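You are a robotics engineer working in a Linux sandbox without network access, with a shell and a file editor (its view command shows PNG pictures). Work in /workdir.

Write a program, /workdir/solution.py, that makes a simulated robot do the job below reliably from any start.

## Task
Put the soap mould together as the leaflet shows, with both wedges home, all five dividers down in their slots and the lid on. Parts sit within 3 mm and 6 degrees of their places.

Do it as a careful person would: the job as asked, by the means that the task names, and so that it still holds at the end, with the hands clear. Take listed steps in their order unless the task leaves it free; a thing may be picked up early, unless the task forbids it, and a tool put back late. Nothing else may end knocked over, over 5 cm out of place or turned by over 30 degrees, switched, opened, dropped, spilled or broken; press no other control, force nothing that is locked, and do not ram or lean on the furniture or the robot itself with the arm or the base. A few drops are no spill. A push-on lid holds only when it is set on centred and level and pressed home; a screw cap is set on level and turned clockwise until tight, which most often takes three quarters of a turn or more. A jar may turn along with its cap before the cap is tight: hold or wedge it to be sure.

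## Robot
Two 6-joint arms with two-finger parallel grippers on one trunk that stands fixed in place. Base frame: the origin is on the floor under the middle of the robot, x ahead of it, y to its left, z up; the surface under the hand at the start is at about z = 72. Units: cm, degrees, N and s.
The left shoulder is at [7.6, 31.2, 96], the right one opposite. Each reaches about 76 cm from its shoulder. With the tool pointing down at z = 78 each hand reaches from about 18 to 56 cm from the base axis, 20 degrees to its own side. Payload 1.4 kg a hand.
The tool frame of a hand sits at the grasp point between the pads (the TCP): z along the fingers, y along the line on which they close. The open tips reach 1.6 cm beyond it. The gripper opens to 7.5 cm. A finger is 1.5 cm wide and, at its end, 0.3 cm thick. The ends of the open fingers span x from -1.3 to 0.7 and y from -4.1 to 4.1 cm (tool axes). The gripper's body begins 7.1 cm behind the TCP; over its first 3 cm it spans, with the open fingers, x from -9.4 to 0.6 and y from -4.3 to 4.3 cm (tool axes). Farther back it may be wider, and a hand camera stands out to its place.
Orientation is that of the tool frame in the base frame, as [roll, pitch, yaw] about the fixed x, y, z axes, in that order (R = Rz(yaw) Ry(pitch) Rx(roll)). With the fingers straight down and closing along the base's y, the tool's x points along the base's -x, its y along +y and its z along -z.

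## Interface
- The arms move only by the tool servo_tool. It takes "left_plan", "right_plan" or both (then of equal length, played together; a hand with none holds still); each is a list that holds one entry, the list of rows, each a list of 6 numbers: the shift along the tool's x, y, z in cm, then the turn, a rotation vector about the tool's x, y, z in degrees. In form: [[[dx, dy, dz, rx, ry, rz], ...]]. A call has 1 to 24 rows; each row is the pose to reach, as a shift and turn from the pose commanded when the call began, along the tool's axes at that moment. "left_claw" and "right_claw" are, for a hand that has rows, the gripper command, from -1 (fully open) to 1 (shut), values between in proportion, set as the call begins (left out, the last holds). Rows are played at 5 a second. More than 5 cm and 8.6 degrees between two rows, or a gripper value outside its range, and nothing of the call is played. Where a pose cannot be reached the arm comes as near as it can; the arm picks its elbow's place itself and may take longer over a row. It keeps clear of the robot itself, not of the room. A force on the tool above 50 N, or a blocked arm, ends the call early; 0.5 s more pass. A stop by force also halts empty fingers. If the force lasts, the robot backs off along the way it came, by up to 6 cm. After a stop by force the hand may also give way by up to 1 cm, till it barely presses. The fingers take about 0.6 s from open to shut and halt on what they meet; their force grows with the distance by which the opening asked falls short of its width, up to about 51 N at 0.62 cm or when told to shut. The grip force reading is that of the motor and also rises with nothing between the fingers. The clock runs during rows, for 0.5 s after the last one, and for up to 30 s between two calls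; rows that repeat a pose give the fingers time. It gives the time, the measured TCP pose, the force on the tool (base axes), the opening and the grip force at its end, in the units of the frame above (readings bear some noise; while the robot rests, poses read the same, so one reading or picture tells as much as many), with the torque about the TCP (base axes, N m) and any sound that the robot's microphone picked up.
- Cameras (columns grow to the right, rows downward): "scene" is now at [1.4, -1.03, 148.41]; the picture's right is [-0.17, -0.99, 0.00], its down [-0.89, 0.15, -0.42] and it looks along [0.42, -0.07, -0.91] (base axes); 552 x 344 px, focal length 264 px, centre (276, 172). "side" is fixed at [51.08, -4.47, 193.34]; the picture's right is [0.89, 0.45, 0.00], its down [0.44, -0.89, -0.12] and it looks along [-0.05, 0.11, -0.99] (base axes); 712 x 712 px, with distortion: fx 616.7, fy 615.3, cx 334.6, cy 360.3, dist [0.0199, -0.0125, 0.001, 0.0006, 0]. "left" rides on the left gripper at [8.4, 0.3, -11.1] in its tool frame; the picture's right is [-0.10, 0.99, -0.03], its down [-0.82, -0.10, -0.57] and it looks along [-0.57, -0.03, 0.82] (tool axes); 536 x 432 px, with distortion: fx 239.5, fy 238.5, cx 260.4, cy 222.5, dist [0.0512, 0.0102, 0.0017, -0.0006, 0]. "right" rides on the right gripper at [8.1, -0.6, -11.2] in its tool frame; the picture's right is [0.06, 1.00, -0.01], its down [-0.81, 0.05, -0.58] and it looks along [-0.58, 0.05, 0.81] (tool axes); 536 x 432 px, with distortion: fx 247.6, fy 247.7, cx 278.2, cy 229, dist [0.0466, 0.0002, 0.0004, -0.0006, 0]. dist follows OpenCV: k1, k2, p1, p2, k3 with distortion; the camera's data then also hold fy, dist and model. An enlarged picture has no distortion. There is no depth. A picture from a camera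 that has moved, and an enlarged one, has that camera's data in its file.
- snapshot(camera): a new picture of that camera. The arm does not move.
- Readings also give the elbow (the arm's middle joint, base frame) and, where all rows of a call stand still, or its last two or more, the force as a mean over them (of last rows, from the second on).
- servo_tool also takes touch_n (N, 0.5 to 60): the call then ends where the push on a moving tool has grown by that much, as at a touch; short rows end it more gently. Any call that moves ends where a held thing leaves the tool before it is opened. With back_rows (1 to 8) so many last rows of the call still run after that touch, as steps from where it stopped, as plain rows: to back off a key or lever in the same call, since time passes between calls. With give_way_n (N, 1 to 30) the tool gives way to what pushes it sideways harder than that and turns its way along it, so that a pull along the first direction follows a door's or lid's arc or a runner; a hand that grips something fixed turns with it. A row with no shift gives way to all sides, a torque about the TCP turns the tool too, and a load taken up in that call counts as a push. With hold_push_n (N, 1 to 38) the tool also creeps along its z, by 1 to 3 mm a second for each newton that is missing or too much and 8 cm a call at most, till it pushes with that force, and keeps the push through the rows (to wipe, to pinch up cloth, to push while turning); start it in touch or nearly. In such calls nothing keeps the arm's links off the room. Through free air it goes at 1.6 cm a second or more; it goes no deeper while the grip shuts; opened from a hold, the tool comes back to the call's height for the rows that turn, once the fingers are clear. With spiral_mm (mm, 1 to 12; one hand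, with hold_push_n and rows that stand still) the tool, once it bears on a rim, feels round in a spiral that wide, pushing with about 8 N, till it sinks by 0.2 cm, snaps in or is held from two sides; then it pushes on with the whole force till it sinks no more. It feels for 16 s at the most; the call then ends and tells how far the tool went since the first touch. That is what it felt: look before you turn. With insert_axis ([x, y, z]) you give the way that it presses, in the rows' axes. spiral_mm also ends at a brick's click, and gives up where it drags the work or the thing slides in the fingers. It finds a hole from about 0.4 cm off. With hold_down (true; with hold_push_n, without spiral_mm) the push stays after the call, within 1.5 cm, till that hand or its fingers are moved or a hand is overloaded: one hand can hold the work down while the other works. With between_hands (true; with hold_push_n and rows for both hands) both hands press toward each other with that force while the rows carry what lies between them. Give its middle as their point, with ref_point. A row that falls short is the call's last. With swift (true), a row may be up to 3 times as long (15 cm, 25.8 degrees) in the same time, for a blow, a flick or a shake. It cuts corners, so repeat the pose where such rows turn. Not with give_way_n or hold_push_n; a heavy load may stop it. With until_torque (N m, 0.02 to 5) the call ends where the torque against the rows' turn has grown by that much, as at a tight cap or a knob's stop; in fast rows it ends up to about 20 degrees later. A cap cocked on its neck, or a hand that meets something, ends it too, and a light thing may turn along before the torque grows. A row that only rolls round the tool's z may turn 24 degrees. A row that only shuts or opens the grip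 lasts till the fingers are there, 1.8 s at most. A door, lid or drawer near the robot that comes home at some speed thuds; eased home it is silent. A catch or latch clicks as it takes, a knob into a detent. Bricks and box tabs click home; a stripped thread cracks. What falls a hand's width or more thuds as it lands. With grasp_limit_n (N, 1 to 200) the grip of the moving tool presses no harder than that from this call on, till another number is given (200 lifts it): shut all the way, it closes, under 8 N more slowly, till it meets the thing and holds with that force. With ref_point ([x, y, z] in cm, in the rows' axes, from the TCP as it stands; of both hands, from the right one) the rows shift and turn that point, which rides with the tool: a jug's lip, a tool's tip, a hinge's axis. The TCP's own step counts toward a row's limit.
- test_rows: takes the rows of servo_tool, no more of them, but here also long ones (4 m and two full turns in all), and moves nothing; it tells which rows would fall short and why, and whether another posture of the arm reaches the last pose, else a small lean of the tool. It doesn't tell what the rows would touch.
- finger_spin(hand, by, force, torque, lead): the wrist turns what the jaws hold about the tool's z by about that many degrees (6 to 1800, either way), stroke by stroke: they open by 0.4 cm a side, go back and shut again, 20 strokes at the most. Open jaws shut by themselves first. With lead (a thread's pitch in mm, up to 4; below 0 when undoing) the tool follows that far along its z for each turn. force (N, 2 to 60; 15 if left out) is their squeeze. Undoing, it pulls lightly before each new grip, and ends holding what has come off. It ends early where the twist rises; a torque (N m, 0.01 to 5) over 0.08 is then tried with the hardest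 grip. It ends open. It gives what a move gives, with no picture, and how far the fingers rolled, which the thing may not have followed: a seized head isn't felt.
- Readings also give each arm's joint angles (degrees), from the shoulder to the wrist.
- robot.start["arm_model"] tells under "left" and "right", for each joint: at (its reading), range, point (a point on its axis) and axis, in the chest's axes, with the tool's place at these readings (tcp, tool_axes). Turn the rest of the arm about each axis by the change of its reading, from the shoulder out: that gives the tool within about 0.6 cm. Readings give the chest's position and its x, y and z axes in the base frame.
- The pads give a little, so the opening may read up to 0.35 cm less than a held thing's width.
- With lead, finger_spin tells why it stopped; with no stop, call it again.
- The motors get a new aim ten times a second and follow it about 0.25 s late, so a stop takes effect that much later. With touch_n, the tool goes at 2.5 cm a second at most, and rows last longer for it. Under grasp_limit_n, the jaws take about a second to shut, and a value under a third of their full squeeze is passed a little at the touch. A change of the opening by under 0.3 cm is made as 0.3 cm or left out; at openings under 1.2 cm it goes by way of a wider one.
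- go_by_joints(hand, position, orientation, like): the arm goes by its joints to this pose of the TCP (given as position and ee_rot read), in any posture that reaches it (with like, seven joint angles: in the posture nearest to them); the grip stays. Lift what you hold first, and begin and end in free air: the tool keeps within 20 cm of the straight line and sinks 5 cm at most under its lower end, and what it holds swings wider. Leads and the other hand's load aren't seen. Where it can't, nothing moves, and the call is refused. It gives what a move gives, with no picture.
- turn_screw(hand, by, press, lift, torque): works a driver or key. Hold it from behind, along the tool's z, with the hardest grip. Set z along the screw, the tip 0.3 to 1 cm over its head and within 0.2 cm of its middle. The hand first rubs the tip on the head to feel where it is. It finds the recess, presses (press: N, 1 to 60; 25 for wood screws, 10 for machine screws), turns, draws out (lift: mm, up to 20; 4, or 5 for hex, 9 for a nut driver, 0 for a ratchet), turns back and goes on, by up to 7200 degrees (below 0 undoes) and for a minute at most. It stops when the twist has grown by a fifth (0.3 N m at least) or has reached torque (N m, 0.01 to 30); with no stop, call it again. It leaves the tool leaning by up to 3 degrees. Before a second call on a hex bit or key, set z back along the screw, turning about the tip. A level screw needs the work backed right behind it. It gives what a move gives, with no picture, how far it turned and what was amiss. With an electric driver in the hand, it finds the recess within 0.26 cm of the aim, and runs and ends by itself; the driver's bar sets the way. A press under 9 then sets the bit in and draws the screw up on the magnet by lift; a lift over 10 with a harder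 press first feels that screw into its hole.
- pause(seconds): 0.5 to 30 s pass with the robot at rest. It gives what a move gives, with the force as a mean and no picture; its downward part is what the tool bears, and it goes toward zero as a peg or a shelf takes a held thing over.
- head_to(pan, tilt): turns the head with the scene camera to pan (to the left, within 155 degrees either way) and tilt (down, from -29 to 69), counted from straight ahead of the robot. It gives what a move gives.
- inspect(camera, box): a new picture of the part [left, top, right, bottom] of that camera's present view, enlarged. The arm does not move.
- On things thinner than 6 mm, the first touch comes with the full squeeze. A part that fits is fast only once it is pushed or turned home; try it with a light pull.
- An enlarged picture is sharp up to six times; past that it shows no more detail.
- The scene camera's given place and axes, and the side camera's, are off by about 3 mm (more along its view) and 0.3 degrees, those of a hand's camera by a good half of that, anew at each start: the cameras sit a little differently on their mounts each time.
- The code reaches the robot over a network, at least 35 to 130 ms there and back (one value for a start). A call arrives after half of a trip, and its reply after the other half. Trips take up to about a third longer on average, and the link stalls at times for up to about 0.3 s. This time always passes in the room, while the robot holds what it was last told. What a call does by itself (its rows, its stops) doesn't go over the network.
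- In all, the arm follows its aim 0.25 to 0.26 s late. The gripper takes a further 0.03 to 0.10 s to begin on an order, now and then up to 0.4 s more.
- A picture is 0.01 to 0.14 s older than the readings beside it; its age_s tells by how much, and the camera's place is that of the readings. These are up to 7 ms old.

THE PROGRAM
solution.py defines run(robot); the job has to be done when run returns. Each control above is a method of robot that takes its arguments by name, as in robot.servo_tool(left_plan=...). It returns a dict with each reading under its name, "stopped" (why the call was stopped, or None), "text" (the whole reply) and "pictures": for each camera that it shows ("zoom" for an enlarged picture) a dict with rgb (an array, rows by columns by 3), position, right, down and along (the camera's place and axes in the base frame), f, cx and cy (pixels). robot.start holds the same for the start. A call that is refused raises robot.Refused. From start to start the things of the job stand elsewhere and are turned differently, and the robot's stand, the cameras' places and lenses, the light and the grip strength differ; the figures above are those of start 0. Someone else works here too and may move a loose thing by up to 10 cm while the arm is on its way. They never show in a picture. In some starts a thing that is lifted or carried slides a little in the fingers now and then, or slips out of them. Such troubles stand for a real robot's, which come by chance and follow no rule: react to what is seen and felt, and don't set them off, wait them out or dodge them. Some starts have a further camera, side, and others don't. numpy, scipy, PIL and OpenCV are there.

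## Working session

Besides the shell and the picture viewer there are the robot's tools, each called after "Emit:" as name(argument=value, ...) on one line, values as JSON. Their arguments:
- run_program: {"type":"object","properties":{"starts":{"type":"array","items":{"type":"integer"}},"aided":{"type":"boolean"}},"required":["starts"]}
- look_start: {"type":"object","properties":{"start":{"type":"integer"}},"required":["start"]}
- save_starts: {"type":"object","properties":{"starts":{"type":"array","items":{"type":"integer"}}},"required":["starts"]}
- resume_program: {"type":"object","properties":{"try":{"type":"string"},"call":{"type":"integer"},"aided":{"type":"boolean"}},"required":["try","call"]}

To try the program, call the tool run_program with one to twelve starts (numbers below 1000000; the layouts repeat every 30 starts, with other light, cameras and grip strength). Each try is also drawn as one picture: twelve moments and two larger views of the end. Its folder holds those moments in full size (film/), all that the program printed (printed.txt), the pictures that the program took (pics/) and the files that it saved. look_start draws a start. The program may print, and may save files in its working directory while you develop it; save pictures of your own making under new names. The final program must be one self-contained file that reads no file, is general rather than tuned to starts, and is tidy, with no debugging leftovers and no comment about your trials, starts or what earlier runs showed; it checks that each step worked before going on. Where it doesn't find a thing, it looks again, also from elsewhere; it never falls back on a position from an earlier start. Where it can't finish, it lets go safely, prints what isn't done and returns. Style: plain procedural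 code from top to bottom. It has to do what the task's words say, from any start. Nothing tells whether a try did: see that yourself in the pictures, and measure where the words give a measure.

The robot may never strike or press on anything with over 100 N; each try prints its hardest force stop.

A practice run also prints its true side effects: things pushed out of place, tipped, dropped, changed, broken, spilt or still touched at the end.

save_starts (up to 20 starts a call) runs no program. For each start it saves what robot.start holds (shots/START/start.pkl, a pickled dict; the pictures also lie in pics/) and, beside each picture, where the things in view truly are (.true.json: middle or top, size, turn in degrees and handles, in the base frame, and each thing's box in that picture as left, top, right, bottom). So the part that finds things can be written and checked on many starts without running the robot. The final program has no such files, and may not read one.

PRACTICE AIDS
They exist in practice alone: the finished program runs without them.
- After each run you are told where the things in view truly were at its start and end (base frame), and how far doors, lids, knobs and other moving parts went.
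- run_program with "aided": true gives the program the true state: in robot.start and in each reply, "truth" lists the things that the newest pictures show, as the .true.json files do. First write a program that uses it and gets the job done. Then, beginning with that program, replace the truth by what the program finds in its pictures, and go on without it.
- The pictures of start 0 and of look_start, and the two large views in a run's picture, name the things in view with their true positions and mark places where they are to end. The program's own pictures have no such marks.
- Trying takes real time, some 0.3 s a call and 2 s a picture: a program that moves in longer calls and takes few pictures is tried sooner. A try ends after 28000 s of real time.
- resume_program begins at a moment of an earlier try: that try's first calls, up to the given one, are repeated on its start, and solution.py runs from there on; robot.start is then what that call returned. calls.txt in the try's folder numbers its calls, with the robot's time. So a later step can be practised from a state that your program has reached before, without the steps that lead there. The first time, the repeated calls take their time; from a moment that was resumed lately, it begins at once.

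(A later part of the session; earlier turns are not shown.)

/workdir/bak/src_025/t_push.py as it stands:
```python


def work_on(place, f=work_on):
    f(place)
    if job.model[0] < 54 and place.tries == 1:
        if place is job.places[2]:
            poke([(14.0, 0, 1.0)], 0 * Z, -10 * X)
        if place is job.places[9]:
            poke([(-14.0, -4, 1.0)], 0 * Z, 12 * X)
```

```bash
. /workdir/env.sh; cd /workdir; cat env.sh build.sh final.sh; cat src/dev.py; cat src/t_push.py; wc src/p*.py
```

```text
cd /workdir; export PYTHONPATH=$PYTHONPATH:/workdir/tools:/workdir/tmp OMP_NUM_THREADS=1 OPENBLAS_NUM_THREADS=1
#!/bin/bash
# build.sh [test files...]
cd /workdir; cat src/p[0-9]*.py "$@" src/dev.py > solution.py; cp solution.py tmp/sol.py; python -m py_compile solution.py
#!/bin/bash
cd /workdir; python -c "
import glob
open('solution.py','w').write(''.join(open(f).read() for f in sorted(glob.glob('src/p[0-9]*.py'))).rstrip()+'\n')"; python -m py_compile solution.py; md5sum solution.py

# ---- development harness
import pickle as _pk, time as _tm, copy as _cp, traceback as _tb, os as _os, sys as _sys, resource as _rs
np.set_printoptions(precision=2,suppress=True,linewidth=200)
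_D=Record(w=_tm.time(),log=[],n=0,truth=None,t=0,npic=0,out=None,views=[])
def dbg(*a):
    if _D.out is None: _D.out=open('dbg.txt','w')
    print('[%d p%d t%.0f c%.0f w%.0f]'%(_D.n,_D.npic,_D.t,_tm.process_time(),_tm.time()-_D.w),*[round(float(x),2) if isinstance(x,(float,np.floating)) else x for x in a],file=_D.out,flush=True)
class _Proxy:
    def __init__(s,r):
        s._r=r;s.start=r.start;s.Refused=r.Refused;s._keep('start',{},r.start)
    def _keep(s,name,kw,r):
        if r.get('truth'): _D.truth=r['truth']
        _D.t=r.get('t',_D.t)
        _D.log.append((name,kw,{k:(v if k!='pictures' else {c:{a:(b if a!='rgb' else b.shape) for a,b in p.items()} for c,p in v.items()}) for k,v in r.items()}))
        if r.get('stopped'): dbg('STOPPED',name,r['stopped'])
        for w in('thud','click','crack','short'):
            if w in r.get('text',''): i=r['text'].index(w);dbg('TEXT',r['text'][max(0,i-80):i+120].replace('\n',' '))
    def __getattr__(s,name):
        def f(**kw):
            r=getattr(s._r,name)(**kw);_D.n+=1;_D.npic+=name=='inspect';s._keep(name,kw,r);return r
        return f
_photograph=photograph
def photograph(*a,**k):
    v=_photograph(*a,**k)
    if v is not None: v.npic=_D.npic;v.truth=_D.truth;_D.views.append(v)
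    for o in _D.views[:-1]:
        if _sys.getrefcount(o)<=4: o.image=None;o.tints={}
    return v
_locate=locate
def locate(view,target,*a):
    p=view.pose;ok=_locate(view,target,*a);t=pose(target)
    dbg('  locate',view.camera,view.npic,ok,view.share,view.count,difference(view.pose@inv(p)@t,t));view.parts=[(q.kind,q.pose) for q in job.parts];return ok
def _save():
    vs=[Record(**{k:x for k,x in vars(v).items() if k not in('image','tints')}) for v in _D.views]
    _pk.dump(Record(log=_D.log,views=vs,job=Record(**{k:v for k,v in vars(job).items() if k!='robot'})),open('log.pkl','wb'))
_run=run
def run(robot):
    try: _run(_Proxy(robot))
    except Exception: dbg(_tb.format_exc());print(_tb.format_exc()[-600:])
    finally: dbg('end',_rs.getrusage(0).ru_maxrss//1000,'MB');_save()
def _wrap(name,before=None,after=None):
    f=globals()[name]
    def g(*a,**k):
        s=before(*a,**k) if before else None
        r=f(*a,**k)
        if after: after(r,s,*a,**k)
        return r
    globals()[name]=g
_rel=lambda a,b:difference(inv(b)@a,np.eye(4))
def _snap(views):
    for v in views: v.parts=[(q.kind,q.pose) for q in job.parts]
_wrap('track',lambda p,v,*a:p.pose,lambda r,s,p,v,*a:(dbg(' track',p.kind,r,p.quality,_rel(p.pose,s),[x.npic for x in v if x]),_snap([x for x in v if x])))
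_wrap('pick',lambda m:dbg('PICK',m.part.kind,m.arm.name,m.part.pose[:3,3],'w',m.width,'slack',m.slack,'cost',m.cost,'lean',m.pick_lean,m.put_lean,'to',m.station.pose[:3,3]),lambda r,s,m:dbg(' picked',r,m.arm.opening))
_wrap('insert',lambda m:dbg(' INSERT',m.arm.name,m.put_lean,m.station.pose[:3,3]),lambda r,s,m:dbg(' insert',r,m.arm.opening,'hold',_rel(m.arm.hold@m.grasp,np.eye(4))))
_wrap('line_up',lambda *a:_D.npic,lambda r,s,a,p,g,*t:dbg(' line_up',r,_D.npic-s,_rel(p.pose,g) if a.held else _rel(tool_now(a),p.pose@g)))
_wrap('sink',lambda *a:_D.n,lambda r,s,a,*x:dbg(' sink',r,_D.n-s,lag(a)[2],_D.log[-1][2][a.name+'_wrist_force']))
_wrap('search',lambda c,k:dbg('SEARCH',k,c),lambda r,s,c,k:dbg(' missing',[k for k in COUNTS if missing(k)]))
_wrap('hunt',None,lambda r,s,k,v,*a:(dbg(' hunt',k,*([r.quality,r.pose[:3,3],r.pose[2,:3]] if r else []),[x.npic for x in v]),_snap(v)) if hasattr(job,'places') else 0)
_wrap('forget',lambda p:dbg(' forget',p.kind,p.pose[:3,3]))
_wrap('hand_over',lambda m:dbg('HANDOVER',m.arm.name,m.station.pose[:3,3],m.station.next_width),lambda r,s,m:dbg(' handed',[(a.name,a.held is not None,a.opening) for a in job.arms.values()]))
_wrap('poke',lambda p,*s:dbg('PUSH',p[0],s[-1]))
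def _assigned(r,s):
    for p in job.parts:
        b=[q for o,q,_ in s if o is p][0];m=[q for o,_,q in s if o is p][0]
        if p.place is not b: dbg('FILLED' if p.place else 'UNSEATED',p.kind,m)
        elif not p.place and m[0]<1.2: dbg(' misfit',p.kind,m)
    dbg(' state',*['%s%.0f/%.0f'%(p.kind[0],100*m[0],100*m[1]) for p,_,m in s if p.place])
_wrap('assign_places',lambda:[(p,p.place,min((np.array(misfit(p,q)) for q in job.places if q.kind==p.kind),key=lambda m:m[0])) for p in job.parts],_assigned)
_wrap('put_down',lambda:dbg('ASIDE'))
def _work(place,f=work_on):
    try: f(place)
    except Exception: dbg(_tb.format_exc());raise
work_on=_work
def _routed(r,s,arm,goal,opening):
    if r is None: dbg('NOROUTE',arm.name,goal[:3,3]);return
    T=tool_at(arm,np.vstack([np.linspace(a,b,15) for a,b in zip(r,r[1:])]));P=moved(T,load_points(arm,max(opening,arm.opening)))
    H=height_map(scenery(arm.held,other_arm(arm).held));g=headroom(ndimage.maximum_filter(H*(H<30),9),P);z=headroom(H,P)
    if g.min()<1.2 or z.min()<0: dbg(' route',arm.name,arm.held and arm.held.kind,'gap',g[0],g.min(),g.argmin(),g[-1],'zone',z.min(),(z<0).sum())
_wrap('route',None,_routed)
_wrap('spot_board',None,lambda r,s:dbg('SPOT',r,job.model[:4]) if job.parts else 0)


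def work_on(place, f=work_on):
    f(place)
    if job.model[0] < 50 and place.tries == 1:
        if place is job.places[2]:
            poke(None, [(9.0, -23.5, -1.0)], 0 * Z, 6 * Y)
        if place is job.places[9]:
            poke(None, [(-9.0, -23.5, -1.0)], 0 * Z, 7 * Y)
    66    316   2318 src/p1_geometry.py
   158    974   7810 src/p2_shapes.py
    46    321   2182 src/p3_kinematics.py
    80    431   3279 src/p4_calibration.py
   234   1495  12103 src/p5_vision.py
   238   1819  14397 src/p6_parts.py
   205   1220   9797 src/p7_motion.py
   168    977   8114 src/p8_survey.py
   300   2338  17412 src/p9a_planning.py
   388   2441  18680 src/p9b_handling.py
   141    657   5619 src/p9c_job.py
  2024  12989 101711 total
```

```bash
. /workdir/env.sh; sed -i "s/_wrap('poke',lambda p,\*s:/_wrap('poke',lambda q,p,*s:/" src/dev.py; grep -n poke src/*.py; cat src/p9b_handling.py src/p9c_job.py
```

```text
src/dev.py:62:_wrap('poke',lambda q,p,*s:dbg('PUSH',p[0],s[-1]))
src/p9b_handling.py:334:def poke(part, spots, *shifts):
src/p9b_handling.py:363:    return poke(part, [top], -(5 if part.kind == "wedge" else 2) * Z)
src/p9b_handling.py:380:        arm = poke(part, [behind[best]], 0 * Z, shift + 2 * unit(shift))
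src/p9b_handling.py:384:        arm = poke(part, 0.75 * top + 0.25 * top.mean(0), -2.8 * Z, shift + unit(shift) - 2.8 * Z)
src/t_push.py:7:            poke(None, [(9.0, -23.5, -1.0)], 0 * Z, 6 * Y)
src/t_push.py:9:            poke(None, [(-9.0, -23.5, -1.0)], 0 * Z, 7 * Y)
# ---------------------------------------------------------------- keeping track of the parts

def look(camera, target, radius, part=None):
    """A list with a located view of target, or an empty one. The part counts as scenery unless it was touched."""
    view, left_out = photograph(camera, target, radius), part if part and part.touched else None
    if view is None or not (locate(view, target, 0.45, 0.6, left_out, 0.09) or locate(view, target, 1.1, 1.5, left_out, 0.09)):
        return []
    if norm(difference(view.pose, camera_at(camera, view.reading, job.model))[3:5]) > 1.8:
        return []
    learn_from(view, target)
    return [view]


def look_at(part, *cameras):
    radius = 14 if part.kind in ("side", "lid") else 11
    return [view for camera in cameras for view in look(camera, part.pose[:3, 3] - Z, radius, part)]


def displacement(kind, a, b):
    """How far the part's edges lie apart between two poses at the most."""
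    rim = job.shapes[kind].rim[:60]
    return norm(moved(a, rim) - moved(b, rim), axis=-1).max(-1)


def track(part, views, pinch=None):
    """Update the pose of a part that is about where it was; tells whether the views show it.

    A part that is held can hardly do more than slide and turn between the pads, which close along pinch.
    The further off a match is, and the less of it shows, the better it has to be.
    """
    views = [view for view in views if view is not None]
    if not views:
        return False
    held, shift, turn, least = pinch is not None, 0.2, 2, LEAST_QUALITY[part.kind]
    if held:
        shift, turn = 0.2 - 0.1 * pinch ** 2, 0.5 + 1.5 * pinch ** 2
    best = refit(part, views, shift, turn)
    for place in job.places:
        if best.quality < least + 0.15 and place.kind == part.kind and norm((place.pose - part.pose)[:3, 3]) < 1.3:
            best = max(best, refit(part, views, 0.1, 1, nearest_seat(part, place)), key=lambda fit: fit.quality)
    for confined in [True] * held + [False] * (not held or part.kind != "divider"):
        if best.quality > least + 0.15:
            break
        steps = job.rng.normal(size=(4000, 6)) * np.repeat([1, 15] if confined else [0.8, 10], 3)
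        frames = twist(in_plane(steps, pinch) if confined else steps, part.pose[:3, 3]) @ part.pose
        evidence = [clues(view, part.kind, part) for view in views]
        for frame in rough_search(job.shapes[part.kind], evidence, frames, confined, pinch if confined else Z):
            fit = refit(part, views, shift, turn if confined else 2, frame)
            doubt = 16 / (1 + fit.count) + 0.02 * displacement(part.kind, fit.pose, part.pose)
            if fit.quality - doubt > max(best.quality - 0.03, least):
                best = fit
    if best.quality < least:
        return False
    part.pose, part.quality, part.touched = best.pose, best.quality, is_held(part)
    return True


def observe(arm, part, known=False):
    """Measure the hand and a part in or near it; for a known part the hand's own camera will do if nothing has changed."""
    views = look_at(part, arm.name)
    if arm.held:
        part.pose = tool_now(arm) @ arm.hold
    if known:
        fit = refit(part, views, 0.1, 0.7)
        if fit.quality > 0.45 and displacement(part.kind, fit.pose, part.pose) < 0.25:
            return True
    if not track(part, views + look_at(part, "scene", other_arm(arm).name), tool_now(arm)[:3, 1] if arm.held else None):
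        return False
    if arm.held:
        arm.hold = inv(tool_now(arm)) @ part.pose
    return True


def is_held(part):
    return any(arm.held is part for arm in job.arms.values())


def review(views, centre, radius, measured=None):
    """Follow or forget the parts around centre that the views don't show where they were."""
    for part in job.parts:
        if part is measured or is_held(part) or (part.place and missing("lid")) or norm(part.pose[:2, 3] - centre[:2]) > radius:
            continue
        fit = refit(part, views, 0.1, 1)
        if fit.count < 60:
            continue
        if fit.quality > LEAST_QUALITY[part.kind] + 0.1:
            part.pose = fit.pose
        elif not track(part, views):
            forget(part)
    assign_places()


def assign_places():
    """Note which parts are in their places. There is more leeway for one that was seated before or has been pressed."""
    for part in job.parts:
        before, part.place = part.place, None
        for place in open_places():
            if not is_held(part) and is_seated(part, place, np.array([0.06, 0.05, 1]) * min((place is before) + place.presses, 3)):
                part.place = place
                if part.kind in PLATES:
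                    part.pose = nearest_seat(part, place)


def open_places():
    return [place for place in job.places if not any(part.place is place for part in job.parts)]


def look_at_mould(part=None):
    return [view for camera in ("scene", *job.arms) for view in look(camera, 4 * Z, 13, part)]


def check_board():
    """Find the board anew if the head's camera doesn't show it where it was; tells whether it is known."""
    return bool(look("scene", -5 * Y, 26)) or spot_board()


def hunt_all(views, centre, radius):
    for kind in COUNTS:
        guesses = [place.pose for place in open_places() if place.kind == kind and norm(place.pose[:3, 3] - centre) < radius]
        while missing(kind) and hunt(kind, views, centre, radius, guesses):
            assign_places()


def search(centre, kind):
    """Take stock around centre, and then further and further away as long as a part of this kind is missing."""
    centre = np.append(np.clip(centre[:2], (-36, -20), (36, 10)), 2)
    areas = sorted(grid((-28, 0, 28), (-14, 5), [2]), key=lambda area: norm(area - centre))
    for target in [centre] + areas:
        park_both()
        if not check_board():
            return
        views = [view for camera in ("scene", *job.arms) for view in look(camera, target, 20)]
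        arm = job.arms["left" if moved(mould_frame(job.model), target)[0, 1] > 0 else "right"]
        for direction in ((-0.5, -0.4, 1), (0.5, -0.4, 1)):
            travel(arm, viewpoint(arm, target, direction, 28, 13), OPEN)
            views += look(arm.name, target, 20)
        hunt_all(views, target, 18)
        review(views, target, 18)
        hunt_all(views, target, 18)
        if not missing(kind):
            return


# ---------------------------------------------------------------- picking and putting

TOLERANCES = {"side": (0.1, 0.2, 0.25, 1.5, 0.7, 0.5), "end board": (0.13, 0.08, 0.25, 1, 1, 0.7), "divider": (0.13, 0.06, 0.25, 1, 1, 0.6),
              "wedge": (0.13, 0.13, 0.25, 1.5, 1.5, 1.5), "lid": (0.1, 0.1, 0.25, 1, 0.7, 0.5)}


def grip(arm, opening, force=200):
    play(arm, [arm.command - arm.sag] * 2, opening, grasp_limit_n=force)


def lag(arm):
    return (tool_now(arm) - arm.aim)[:3, 3]


def lowest(part):
    return moved(part.pose, job.shapes[part.kind].rim)[:, 2].min()


def rise(arm, goal, speed=1.0):
    """Glide up to goal, making up for friction and for stops when a part settles in the fingers."""
    for _ in range(2):
        if glide(arm, goal, speed=speed):
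            break
    if lag(arm)[2] < -0.5:
        glide(arm, raised(arm.aim, min(-lag(arm)[2], 2.5)), speed=speed)


def line_up(arm, part, goal, tolerance, known=False):
    """Hover and correct by sight. goal is the pose for a held part, else the tool's offset from the part.

    The hand always comes down onto its aim, so that the joints' friction acts alike each time.
    """
    before, aim = part.pose, goal @ inv(arm.hold) if arm.held else part.pose @ goal
    for attempt in range(6):
        if norm(difference(aim, arm.aim)[3:]) > 12 or not glide(arm, raised(aim, 1.2), aim, speed=0.7):
            return False
        arm.sag = arm.sag + 0.6 * (arm.command - arm.sag - arm.joints)
        if not observe(arm, part, known or attempt > 0):
            return False
        if displacement(part.kind, part.pose, goal if arm.held else before) > (3 if arm.held else 1):
            return False
        aim, load = (goal @ inv(arm.hold), arm.hold) if arm.held else (part.pose @ goal, np.eye(4))
        error = difference(inv(within_reach(arm, aim) @ load) @ tool_now(arm) @ load, np.eye(4))
        if (np.abs(error) < np.multiply(tolerance, 1 + 0.15 * attempt)).all():
            break
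    return True


def ease_out(arm):
    """Draw a side out of its rack with a leaning hand; a firm grip would jam it there."""
    height = tool_now(arm)[2, 3] + 2
    for _ in range(5):
        if tool_now(arm)[2, 3] < height:
            glide(arm, raised(arm.aim, 1.3), speed=0.5)


def lift(arm, shift, tool):
    """Raise the held part by shift, and further if it has slid down in the fingers."""
    part = arm.held
    height = lowest(part) + shift[2]
    rise(arm, pose(shift) @ tool)
    for _ in range(2):
        if not (arm.held and observe(arm, part, True) and lowest(part) < height - 0.8):
            break
        rise(arm, raised(arm.aim, height - lowest(part)))


def pick(move):
    """Take the part and lift it clear; tells whether the hand has it."""
    arm, part = move.arm, move.part
    offset, opening = straddle(move.grasp, move.width, move.pick_lean)
    tool, (_, closing, pointing) = part.pose @ offset, (part.pose @ move.grasp)[:3, :3].T
    up = unit(Z - closing[2] * closing) if abs(closing[2]) < 0.9 else -pointing
    hover = (moved(part.pose, job.shapes[part.kind].rim) @ up).max() + 0.8 - (moved(tool, hand_points(opening + 1)) @ up).min()
    by_thin_edges = part.kind == "divider" and move.width > 1
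    opening += 1.2 if by_thin_edges else move.slack
    arm.setbacks.append(tool)
    hovering = pose(hover * up) @ tool
    if not (travel(arm, raised(hovering, max(1.2, move.lift - hover)), opening)
            and line_up(arm, part, inv(part.pose) @ hovering, (0.2, 0.12, 0.2, 0.7 if move.width > 4 else 1.5, 1.5, 1.5))):
        return False
    tool, part.touched = part.pose @ offset, True
    glide(arm, pose(0.6 * up) @ tool, speed=0.7)
    tool = raised(tool, -np.clip(lag(arm)[2], -0.5, 0.5))
    glide(arm, raised(tool, -0.8 * by_thin_edges), speed=0.5)
    if lag(arm) @ up < 1.2:
        if part.kind != "divider" or by_thin_edges:
            grip(arm, 0, 4 if move.pick_lean else 10)
        if move.pick_lean:
            ease_out(arm)
        grip(arm, 0, 14 if by_thin_edges else 200)
        if abs(arm.opening - move.width) < min(0.6, 0.6 * move.width):
            arm.held, arm.hold = part, inv(move.grasp)
            lift(arm, move.lift * unit(Z + up * [1, 1, 0] / 2), tool)
            if arm.held:
                arm.setbacks.pop()
                return True
        grip(arm, opening)
    rise(arm, raised(hovering, 2))
    return False


def sink(arm, frame, last):
    """Lower the held part to this pose; tells whether it got there.

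    The soft arm pushes outward as it pushes down, so a part that sticks is eased off the wall.
    In case it hangs on a rim, it is then swayed lightly, first the way in which it has least play.
    """
    tool = frame @ inv(arm.hold)
    aim, home = raised(tool, -0.5 * last), tool[2, 3] + (0.2 if last else 0.45)
    for axis in (None, *np.argsort(TOLERANCES[arm.held.kind][:2])):
        path = []
        if axis is not None:
            sway = np.outer([0, 0.55, -0.55, 0.35, -0.25, 0.1, 0], [*frame[:3, axis], 0, 0, 0])
            sway[:, 5] = 0, 1, 1, -1, -1, 0.5, 0
            path = twist(sway, frame[:3, 3]) @ raised(aim, lag(arm)[2] - 0.35)
        if not glide(arm, *path, aim, speed=0.3 if len(path) else 0.45):
            return False
        if tool_now(arm)[2, 3] > home and norm(arm.force[:2]) > 2.5:
            if not glide(arm, pose(np.clip(arm.force * [1, 1, 0] / 6, -1, 1)) @ aim, aim, speed=0.3):
                return False
        if tool_now(arm)[2, 3] < home:
            return True
    return tool_now(arm)[2, 3] < tool[2, 3] + 0.45


def insert(move):
    """Lower the held part into its station, lining it up anew as long as it hangs."""
    arm, part, goal = move.arm, move.part, move.station
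    high, rim, *inner = [pose(shift * goal.pose[:3, 1] + height * Z) @ tipped(goal.pose, move.put_lean) for shift, height in goal.way]
    rim, inner[-1] = raised(rim, abs(move.put_lean) / 100), raised(inner[-1], min(abs(move.put_lean) / 35, 0.75))
    tolerance = np.array(TOLERANCES[part.kind]) * (1 if len(inner) > 1 or goal.in_mould else 2)
    if not travel(arm, raised(high, 1.2) @ inv(arm.hold)) or not line_up(arm, part, high, np.repeat([0.45, 2.5], 3)):
        return False
    if not glide(arm, raised(high, min(rim[2, 3] + 0.8 - high[2, 3], 0)) @ inv(arm.hold)):
        return False
    for attempt, across in enumerate((0, 0, 0.16, -0.16)):
        aside = pose((across * goal.pose[:3, 1] + attempt * 0.05 * job.rng.normal() * goal.pose[:3, 0]) * [1, 1, 0])
        if not (arm.held and line_up(arm, part, aside @ rim, tolerance, attempt == 0)):
            return False
        hovering = arm.aim[2, 3]
        down = all(arm.held and sink(arm, aside @ frame, frame is inner[-1]) for frame in inner)
        if arm.held and goal.in_mould and not move.put_lean and observe(arm, part):
            # What is well into its slots or pocket isn't pulled out again: the mould would come along.
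            down = is_seated(part, goal, STARTED if len(inner) > 1 else np.add((0, 0.16, 2), 0.1 * attempt))
        if down:
            return True
        rise(arm, raised(arm.aim, max(hovering, (rim @ inv(arm.hold))[2, 3]) - arm.aim[2, 3]))
    return False


def release(move):
    """Let go and back off; a side that went in leaning is pushed upright with the lower finger."""
    arm, part = move.arm, move.part
    offset, opening = straddle(inv(arm.hold), move.width, move.put_lean)
    arm.held = None
    grip(arm, opening + 0.9)
    if move.put_lean:
        push = np.sign(move.put_lean) * np.cross(Z, part.pose[:3, 0])
        upright = part.pose @ offset
        upright = raised(upright, max(0, part.pose[2, 3] + 0.3 - moved(upright, hand_points(opening + 0.9))[:, 2].min()))
        glide(arm, pose(0.6 * push) @ upright, speed=0.3)
        glide(arm, pose((0.6 - np.clip(lag(arm) @ push, -0.6, 0)) * push) @ upright, upright, speed=0.3)
    rise(arm, raised(arm.aim, 6), 1.3)


def hand_over(move):
    """Pass the held part to the other hand."""
    giver, taker, part, meeting = move.arm, other_arm(move.arm), move.part, move.station
    back = pose(-7 * Z)
    if not travel(giver, meeting.pose @ inv(giver.hold)):
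        return
    if track(part, [photograph(giver.name, part.pose[:3, 3], 14)], tool_now(giver)[:3, 1]):
        giver.hold = inv(tool_now(giver)) @ part.pose
    if travel(taker, part.pose @ meeting.next_grasp @ back, meeting.next_width + 2):
        for distance in (4.5, 0):
            taker.sag = taker.sag + 0.6 * (taker.command - taker.sag - taker.joints)
            track(part, [photograph(taker.name, part.pose[:3, 3], 14)])
            arrived = glide(taker, part.pose @ meeting.next_grasp @ pose(-distance * Z), speed=0.7)
        if arrived and norm(lag(taker)) < 1.5:
            grip(taker, 0, 10 if meeting.next_width > 1 else 200)
            grip(taker, 0)
        if abs(taker.opening - meeting.next_width) < min(0.6, 0.6 * meeting.next_width):
            giver.held, taker.held, taker.hold = None, part, inv(meeting.next_grasp)
        empty = giver if taker.held else taker
        grip(empty, max(empty.opening, meeting.next_width) + 1.5)
        glide(empty, empty.aim @ back)
    park(giver if taker.held else taker)


def poke(part, spots, *shifts):
    """Push a part with the shut fingertips, from one of the spots to these shifts from it; gives the arm that did so."""
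    count = 6000
    spots, leans = job.rng.choice(spots, count), job.rng.normal(size=(count, 3)) * [28, 28, 0]
    tools = pose(spots, leans) @ turned(X, 180) @ turned(Z, job.rng.uniform(0, 360, count)) @ pose(-1.6 * Z)
    ends = pose(shifts[-1] * [1, 1, 0]) @ tools
    points = hand_points(0)[::3]
    points = points[points[:, 2] < 0.3]
    before, after = (ndimage.maximum_filter(height_map(bodies), 5) for bodies in (scenery(), scenery(part)))
    gap = np.minimum(headroom(before, moved(tools, points)), headroom(after, moved(ends, points)))
    costs = np.array([effort(arm, raised(tools, 4)) + effort(arm, tools) + effort(arm, ends) for arm in job.arms.values()])
    costs += np.where(gap > 0.2, 20 * (1 + tools[:, 2, 2]) + norm(spots - spots.mean(0) - shifts[-1] / 4, axis=1), np.inf)
    hand, best = np.unravel_index(costs.argmin(), costs.shape)
    arm = list(job.arms.values())[hand]
    park(other_arm(arm))
    if costs.min() < np.inf and travel(arm, raised(tools[best], 4), 0):
        for height in (2, 1):
            glide(arm, raised(tools[best], height), speed=0.7)
            arm.sag = arm.sag + 0.6 * (arm.command - arm.sag - arm.joints)
            look(arm.name, spots[best], 11)
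        glide(arm, *(pose(shifts) @ tools[best]), speed=0.5)
        rise(arm, raised(ends[best], 5))
    return arm


def press(part):
    """Push home a part that stands proud in its place."""
    rim = moved(part.pose, job.shapes[part.kind].rim)
    top = rim[rim[:, 2] > rim[:, 2].max() - 0.3].mean(0)
    return poke(part, [top], -(5 if part.kind == "wedge" else 2) * Z)


def drag(part):
    """Slide a part that can't be grasped toward where it can: a wedge is pushed from behind, others from above."""
    room, shape = room_around(part), job.shapes[part.kind]
    shifts = job.rng.uniform(-9, 9, (60, 3)) * [1, 1, 0]
    way = pose(np.linspace(0.1, 1, 10)[:, None, None] * shifts) @ part.pose
    blocked = np.maximum(-0.3 - headroom(room.heights, moved(way, shape.rim[:150])), 0).clip(0, 1).sum(0)
    costs = grasp_costs(job.grasps[part.kind], way[-1], room)[0].min((1, 2))
    far = norm(moved(mould_frame(job.model), way[-1, :, :3, 3])[:, :2] - (40, 0), axis=1)
    costs = np.minimum(costs, 25) + 10 * blocked + far + 5 * np.maximum(-22 - way[-1, :, 1, 3], 0)
    behind = np.append(part.pose[:2, 3], 0.9) - 3.8 * unit(shifts)
    open_behind = clearance(room, behind + 0.4 * Z) > 0.9
    if part.kind == "wedge" and open_behind.any():
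        best = np.where(open_behind, costs, np.inf).argmin()
        shift = shifts[best]
        arm = poke(part, [behind[best]], 0 * Z, shift + 2 * unit(shift))
    else:
        shift, facing = shifts[costs.argmin()], shape.facing @ part.pose[2, :3]
        top = moved(part.pose, shape.skin[facing > facing.max() - 0.05])
        arm = poke(part, 0.75 * top + 0.25 * top.mean(0), -2.8 * Z, shift + unit(shift) - 2.8 * Z)
    part.pose = pose(shift) @ part.pose
    return arm


# ---------------------------------------------------------------- the job

def holder():
    return next((arm for arm in job.arms.values() if arm.held), None)


def carry(move, place):
    """Bring the held part to a station, planning anew where it has slid or doesn't go in; tells whether it was set down."""
    part = move.part
    for attempt in range(8):
        first = open_places()[0]
        in_turn = first.kind == part.kind or (first.kind != "side" and part.kind != "lid")
        as_planned = move.arm.held and displacement(part.kind, move.arm.hold, inv(move.grasp)) < 1
        if not (in_turn and as_planned and attempt <= move.station.in_mould):
            move = (in_turn and attempt < 5 and plan(part, place)) or plan(part, None)
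        if not move:
            break
        if move.station.next_grasp is not None:
            hand_over(move)
        elif insert(move):
            part.pose = move.station.rest
            release(move)
            return True
        elif move.arm.held:
            move.arm.setbacks.append(move.station.pose @ move.grasp)
            rise(move.arm, raised(move.arm.aim, 3))
            if not observe(move.arm, part):
                if not check_board():
                    break
            elif part.kind != "lid":
                review(look_at_mould(part), 4 * Z, 14)
        if not holder():
            return False
    put_down()
    return False


def put_down():
    """Lower what is held, however it sits in the hand, onto a free spot of the board and let go."""
    arm, count = holder(), 1500
    if arm is None:
        return
    part = arm.held
    spots = job.rng.uniform((-33, -17, 0), (33, 5, 0), (count, 3))
    tools = pose(spots) @ turned(Z, job.rng.normal(0, 60, count)) @ pose(-np.append(part.pose[:2, 3], lowest(part))) @ tool_now(arm)
    heights = height_map(scenery(part))
    piled = np.maximum(-headroom(ndimage.maximum_filter(heights, 15), moved(tools, load_points(arm, arm.opening + 1))), 0)
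    tools = raised(tools, piled[:, None])
    costs = effort(arm, tools) + effort(arm, raised(tools, 4)) + 10 * piled + norm(spots + 15 * Y, axis=1) / 10
    if costs.min() < np.inf:
        travel(arm, raised(tools[costs.argmin()], 4))
    gap = headroom(heights, moved(tool_now(arm), load_points(arm, arm.opening)))
    glide(arm, raised(arm.aim, -max(gap, 0) - 0.3), speed=0.7)
    release(Record(arm=arm, part=part, width=arm.opening, put_lean=0))


def next_move(place):
    """The best move toward filling the place; the part that was begun with comes first."""
    loose = [part for part in job.parts if part.kind == place.kind and not part.place]
    for parts in ([part for part in loose if part is place.part], [part for part in loose if part is not place.part]):
        moves = [move for move in (plan(part, place) for part in parts) if move]
        if moves:
            return min(moves, key=lambda move: move.cost)
        if parts and on_base(parts[0]):
            break
    return None


def check(arm, part):
    """Measure a part that was handled; tells whether it was seen. The mould shows best from both sides, with the hands parked."""
    part.touched = True
    if not on_base(part):
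        return observe(arm, part)
    close = look_at(part, arm.name)
    park_both()
    views = look_at_mould(part)
    seen = track(part, close + views)
    review(views, 4 * Z, 14, part)
    return seen


def work_on(place):
    """One step toward filling the place, and a look at what came of it."""
    loose = [part for part in job.parts if part.kind == place.kind and not part.place]
    if not loose:
        search(np.array(STORES[place.kind], float), place.kind)
        return
    part = min(loose, key=lambda part: norm(part.pose[:3, 3] - place.pose[:3, 3]))
    calm = True
    if place.tries % 3 != 1 and misfit(part, place)[1] > 0.2 and is_seated(part, place, STARTED):
        place.presses += 1
        arm = press(part)
    else:
        move = next_move(place)
        if move and not (place.kind == "lid" and place.tries == 1 and move.cost > 6):
            part = move.part
            park(other_arm(move.arm))
            if pick(move):
                place.part, calm = part, carry(move, place)
            else:
                part.misses += 1
            arm = max(job.arms.values(), key=lambda arm: np.abs(arm.joints - arm.park).max())
        else:
            arm = drag(part)
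    if not (calm and check(arm, part)):
        forget(part)
        search(part.pose[:3, 3], part.kind)
        place.part = next((part for part in job.parts[::-1] if part.kind == place.kind), None)


def guarded(step, *arguments):
    """Run a step; tells whether it came to its end, with no call refused and no fit that can't be solved."""
    try:
        step(*arguments)
    except (job.robot.Refused, ValueError) as error:
        print(f"A step was broken off: {error}")
        return False
    return True


def assemble():
    find_parts(survey())
    job.places, job.grasps = make_places(), {kind: grasp_set(kind) for kind in COUNTS}
    while open_places() and open_places()[0].tries < 15:
        place = open_places()[0]
        place.tries += 1
        if not guarded(work_on, place):
            guarded(put_down)
            guarded(search, 4 * Z, place.kind)
    park_both()


def run(robot):
    start_job(robot)
    if not find_board():
        print("Not done: the work board with the mould's base wasn't found.")
        return
    job.places = make_places()
    guarded(assemble)
    if open_places():
        print("Not done, not in place:", ", ".join(place.kind for place in open_places()))
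```

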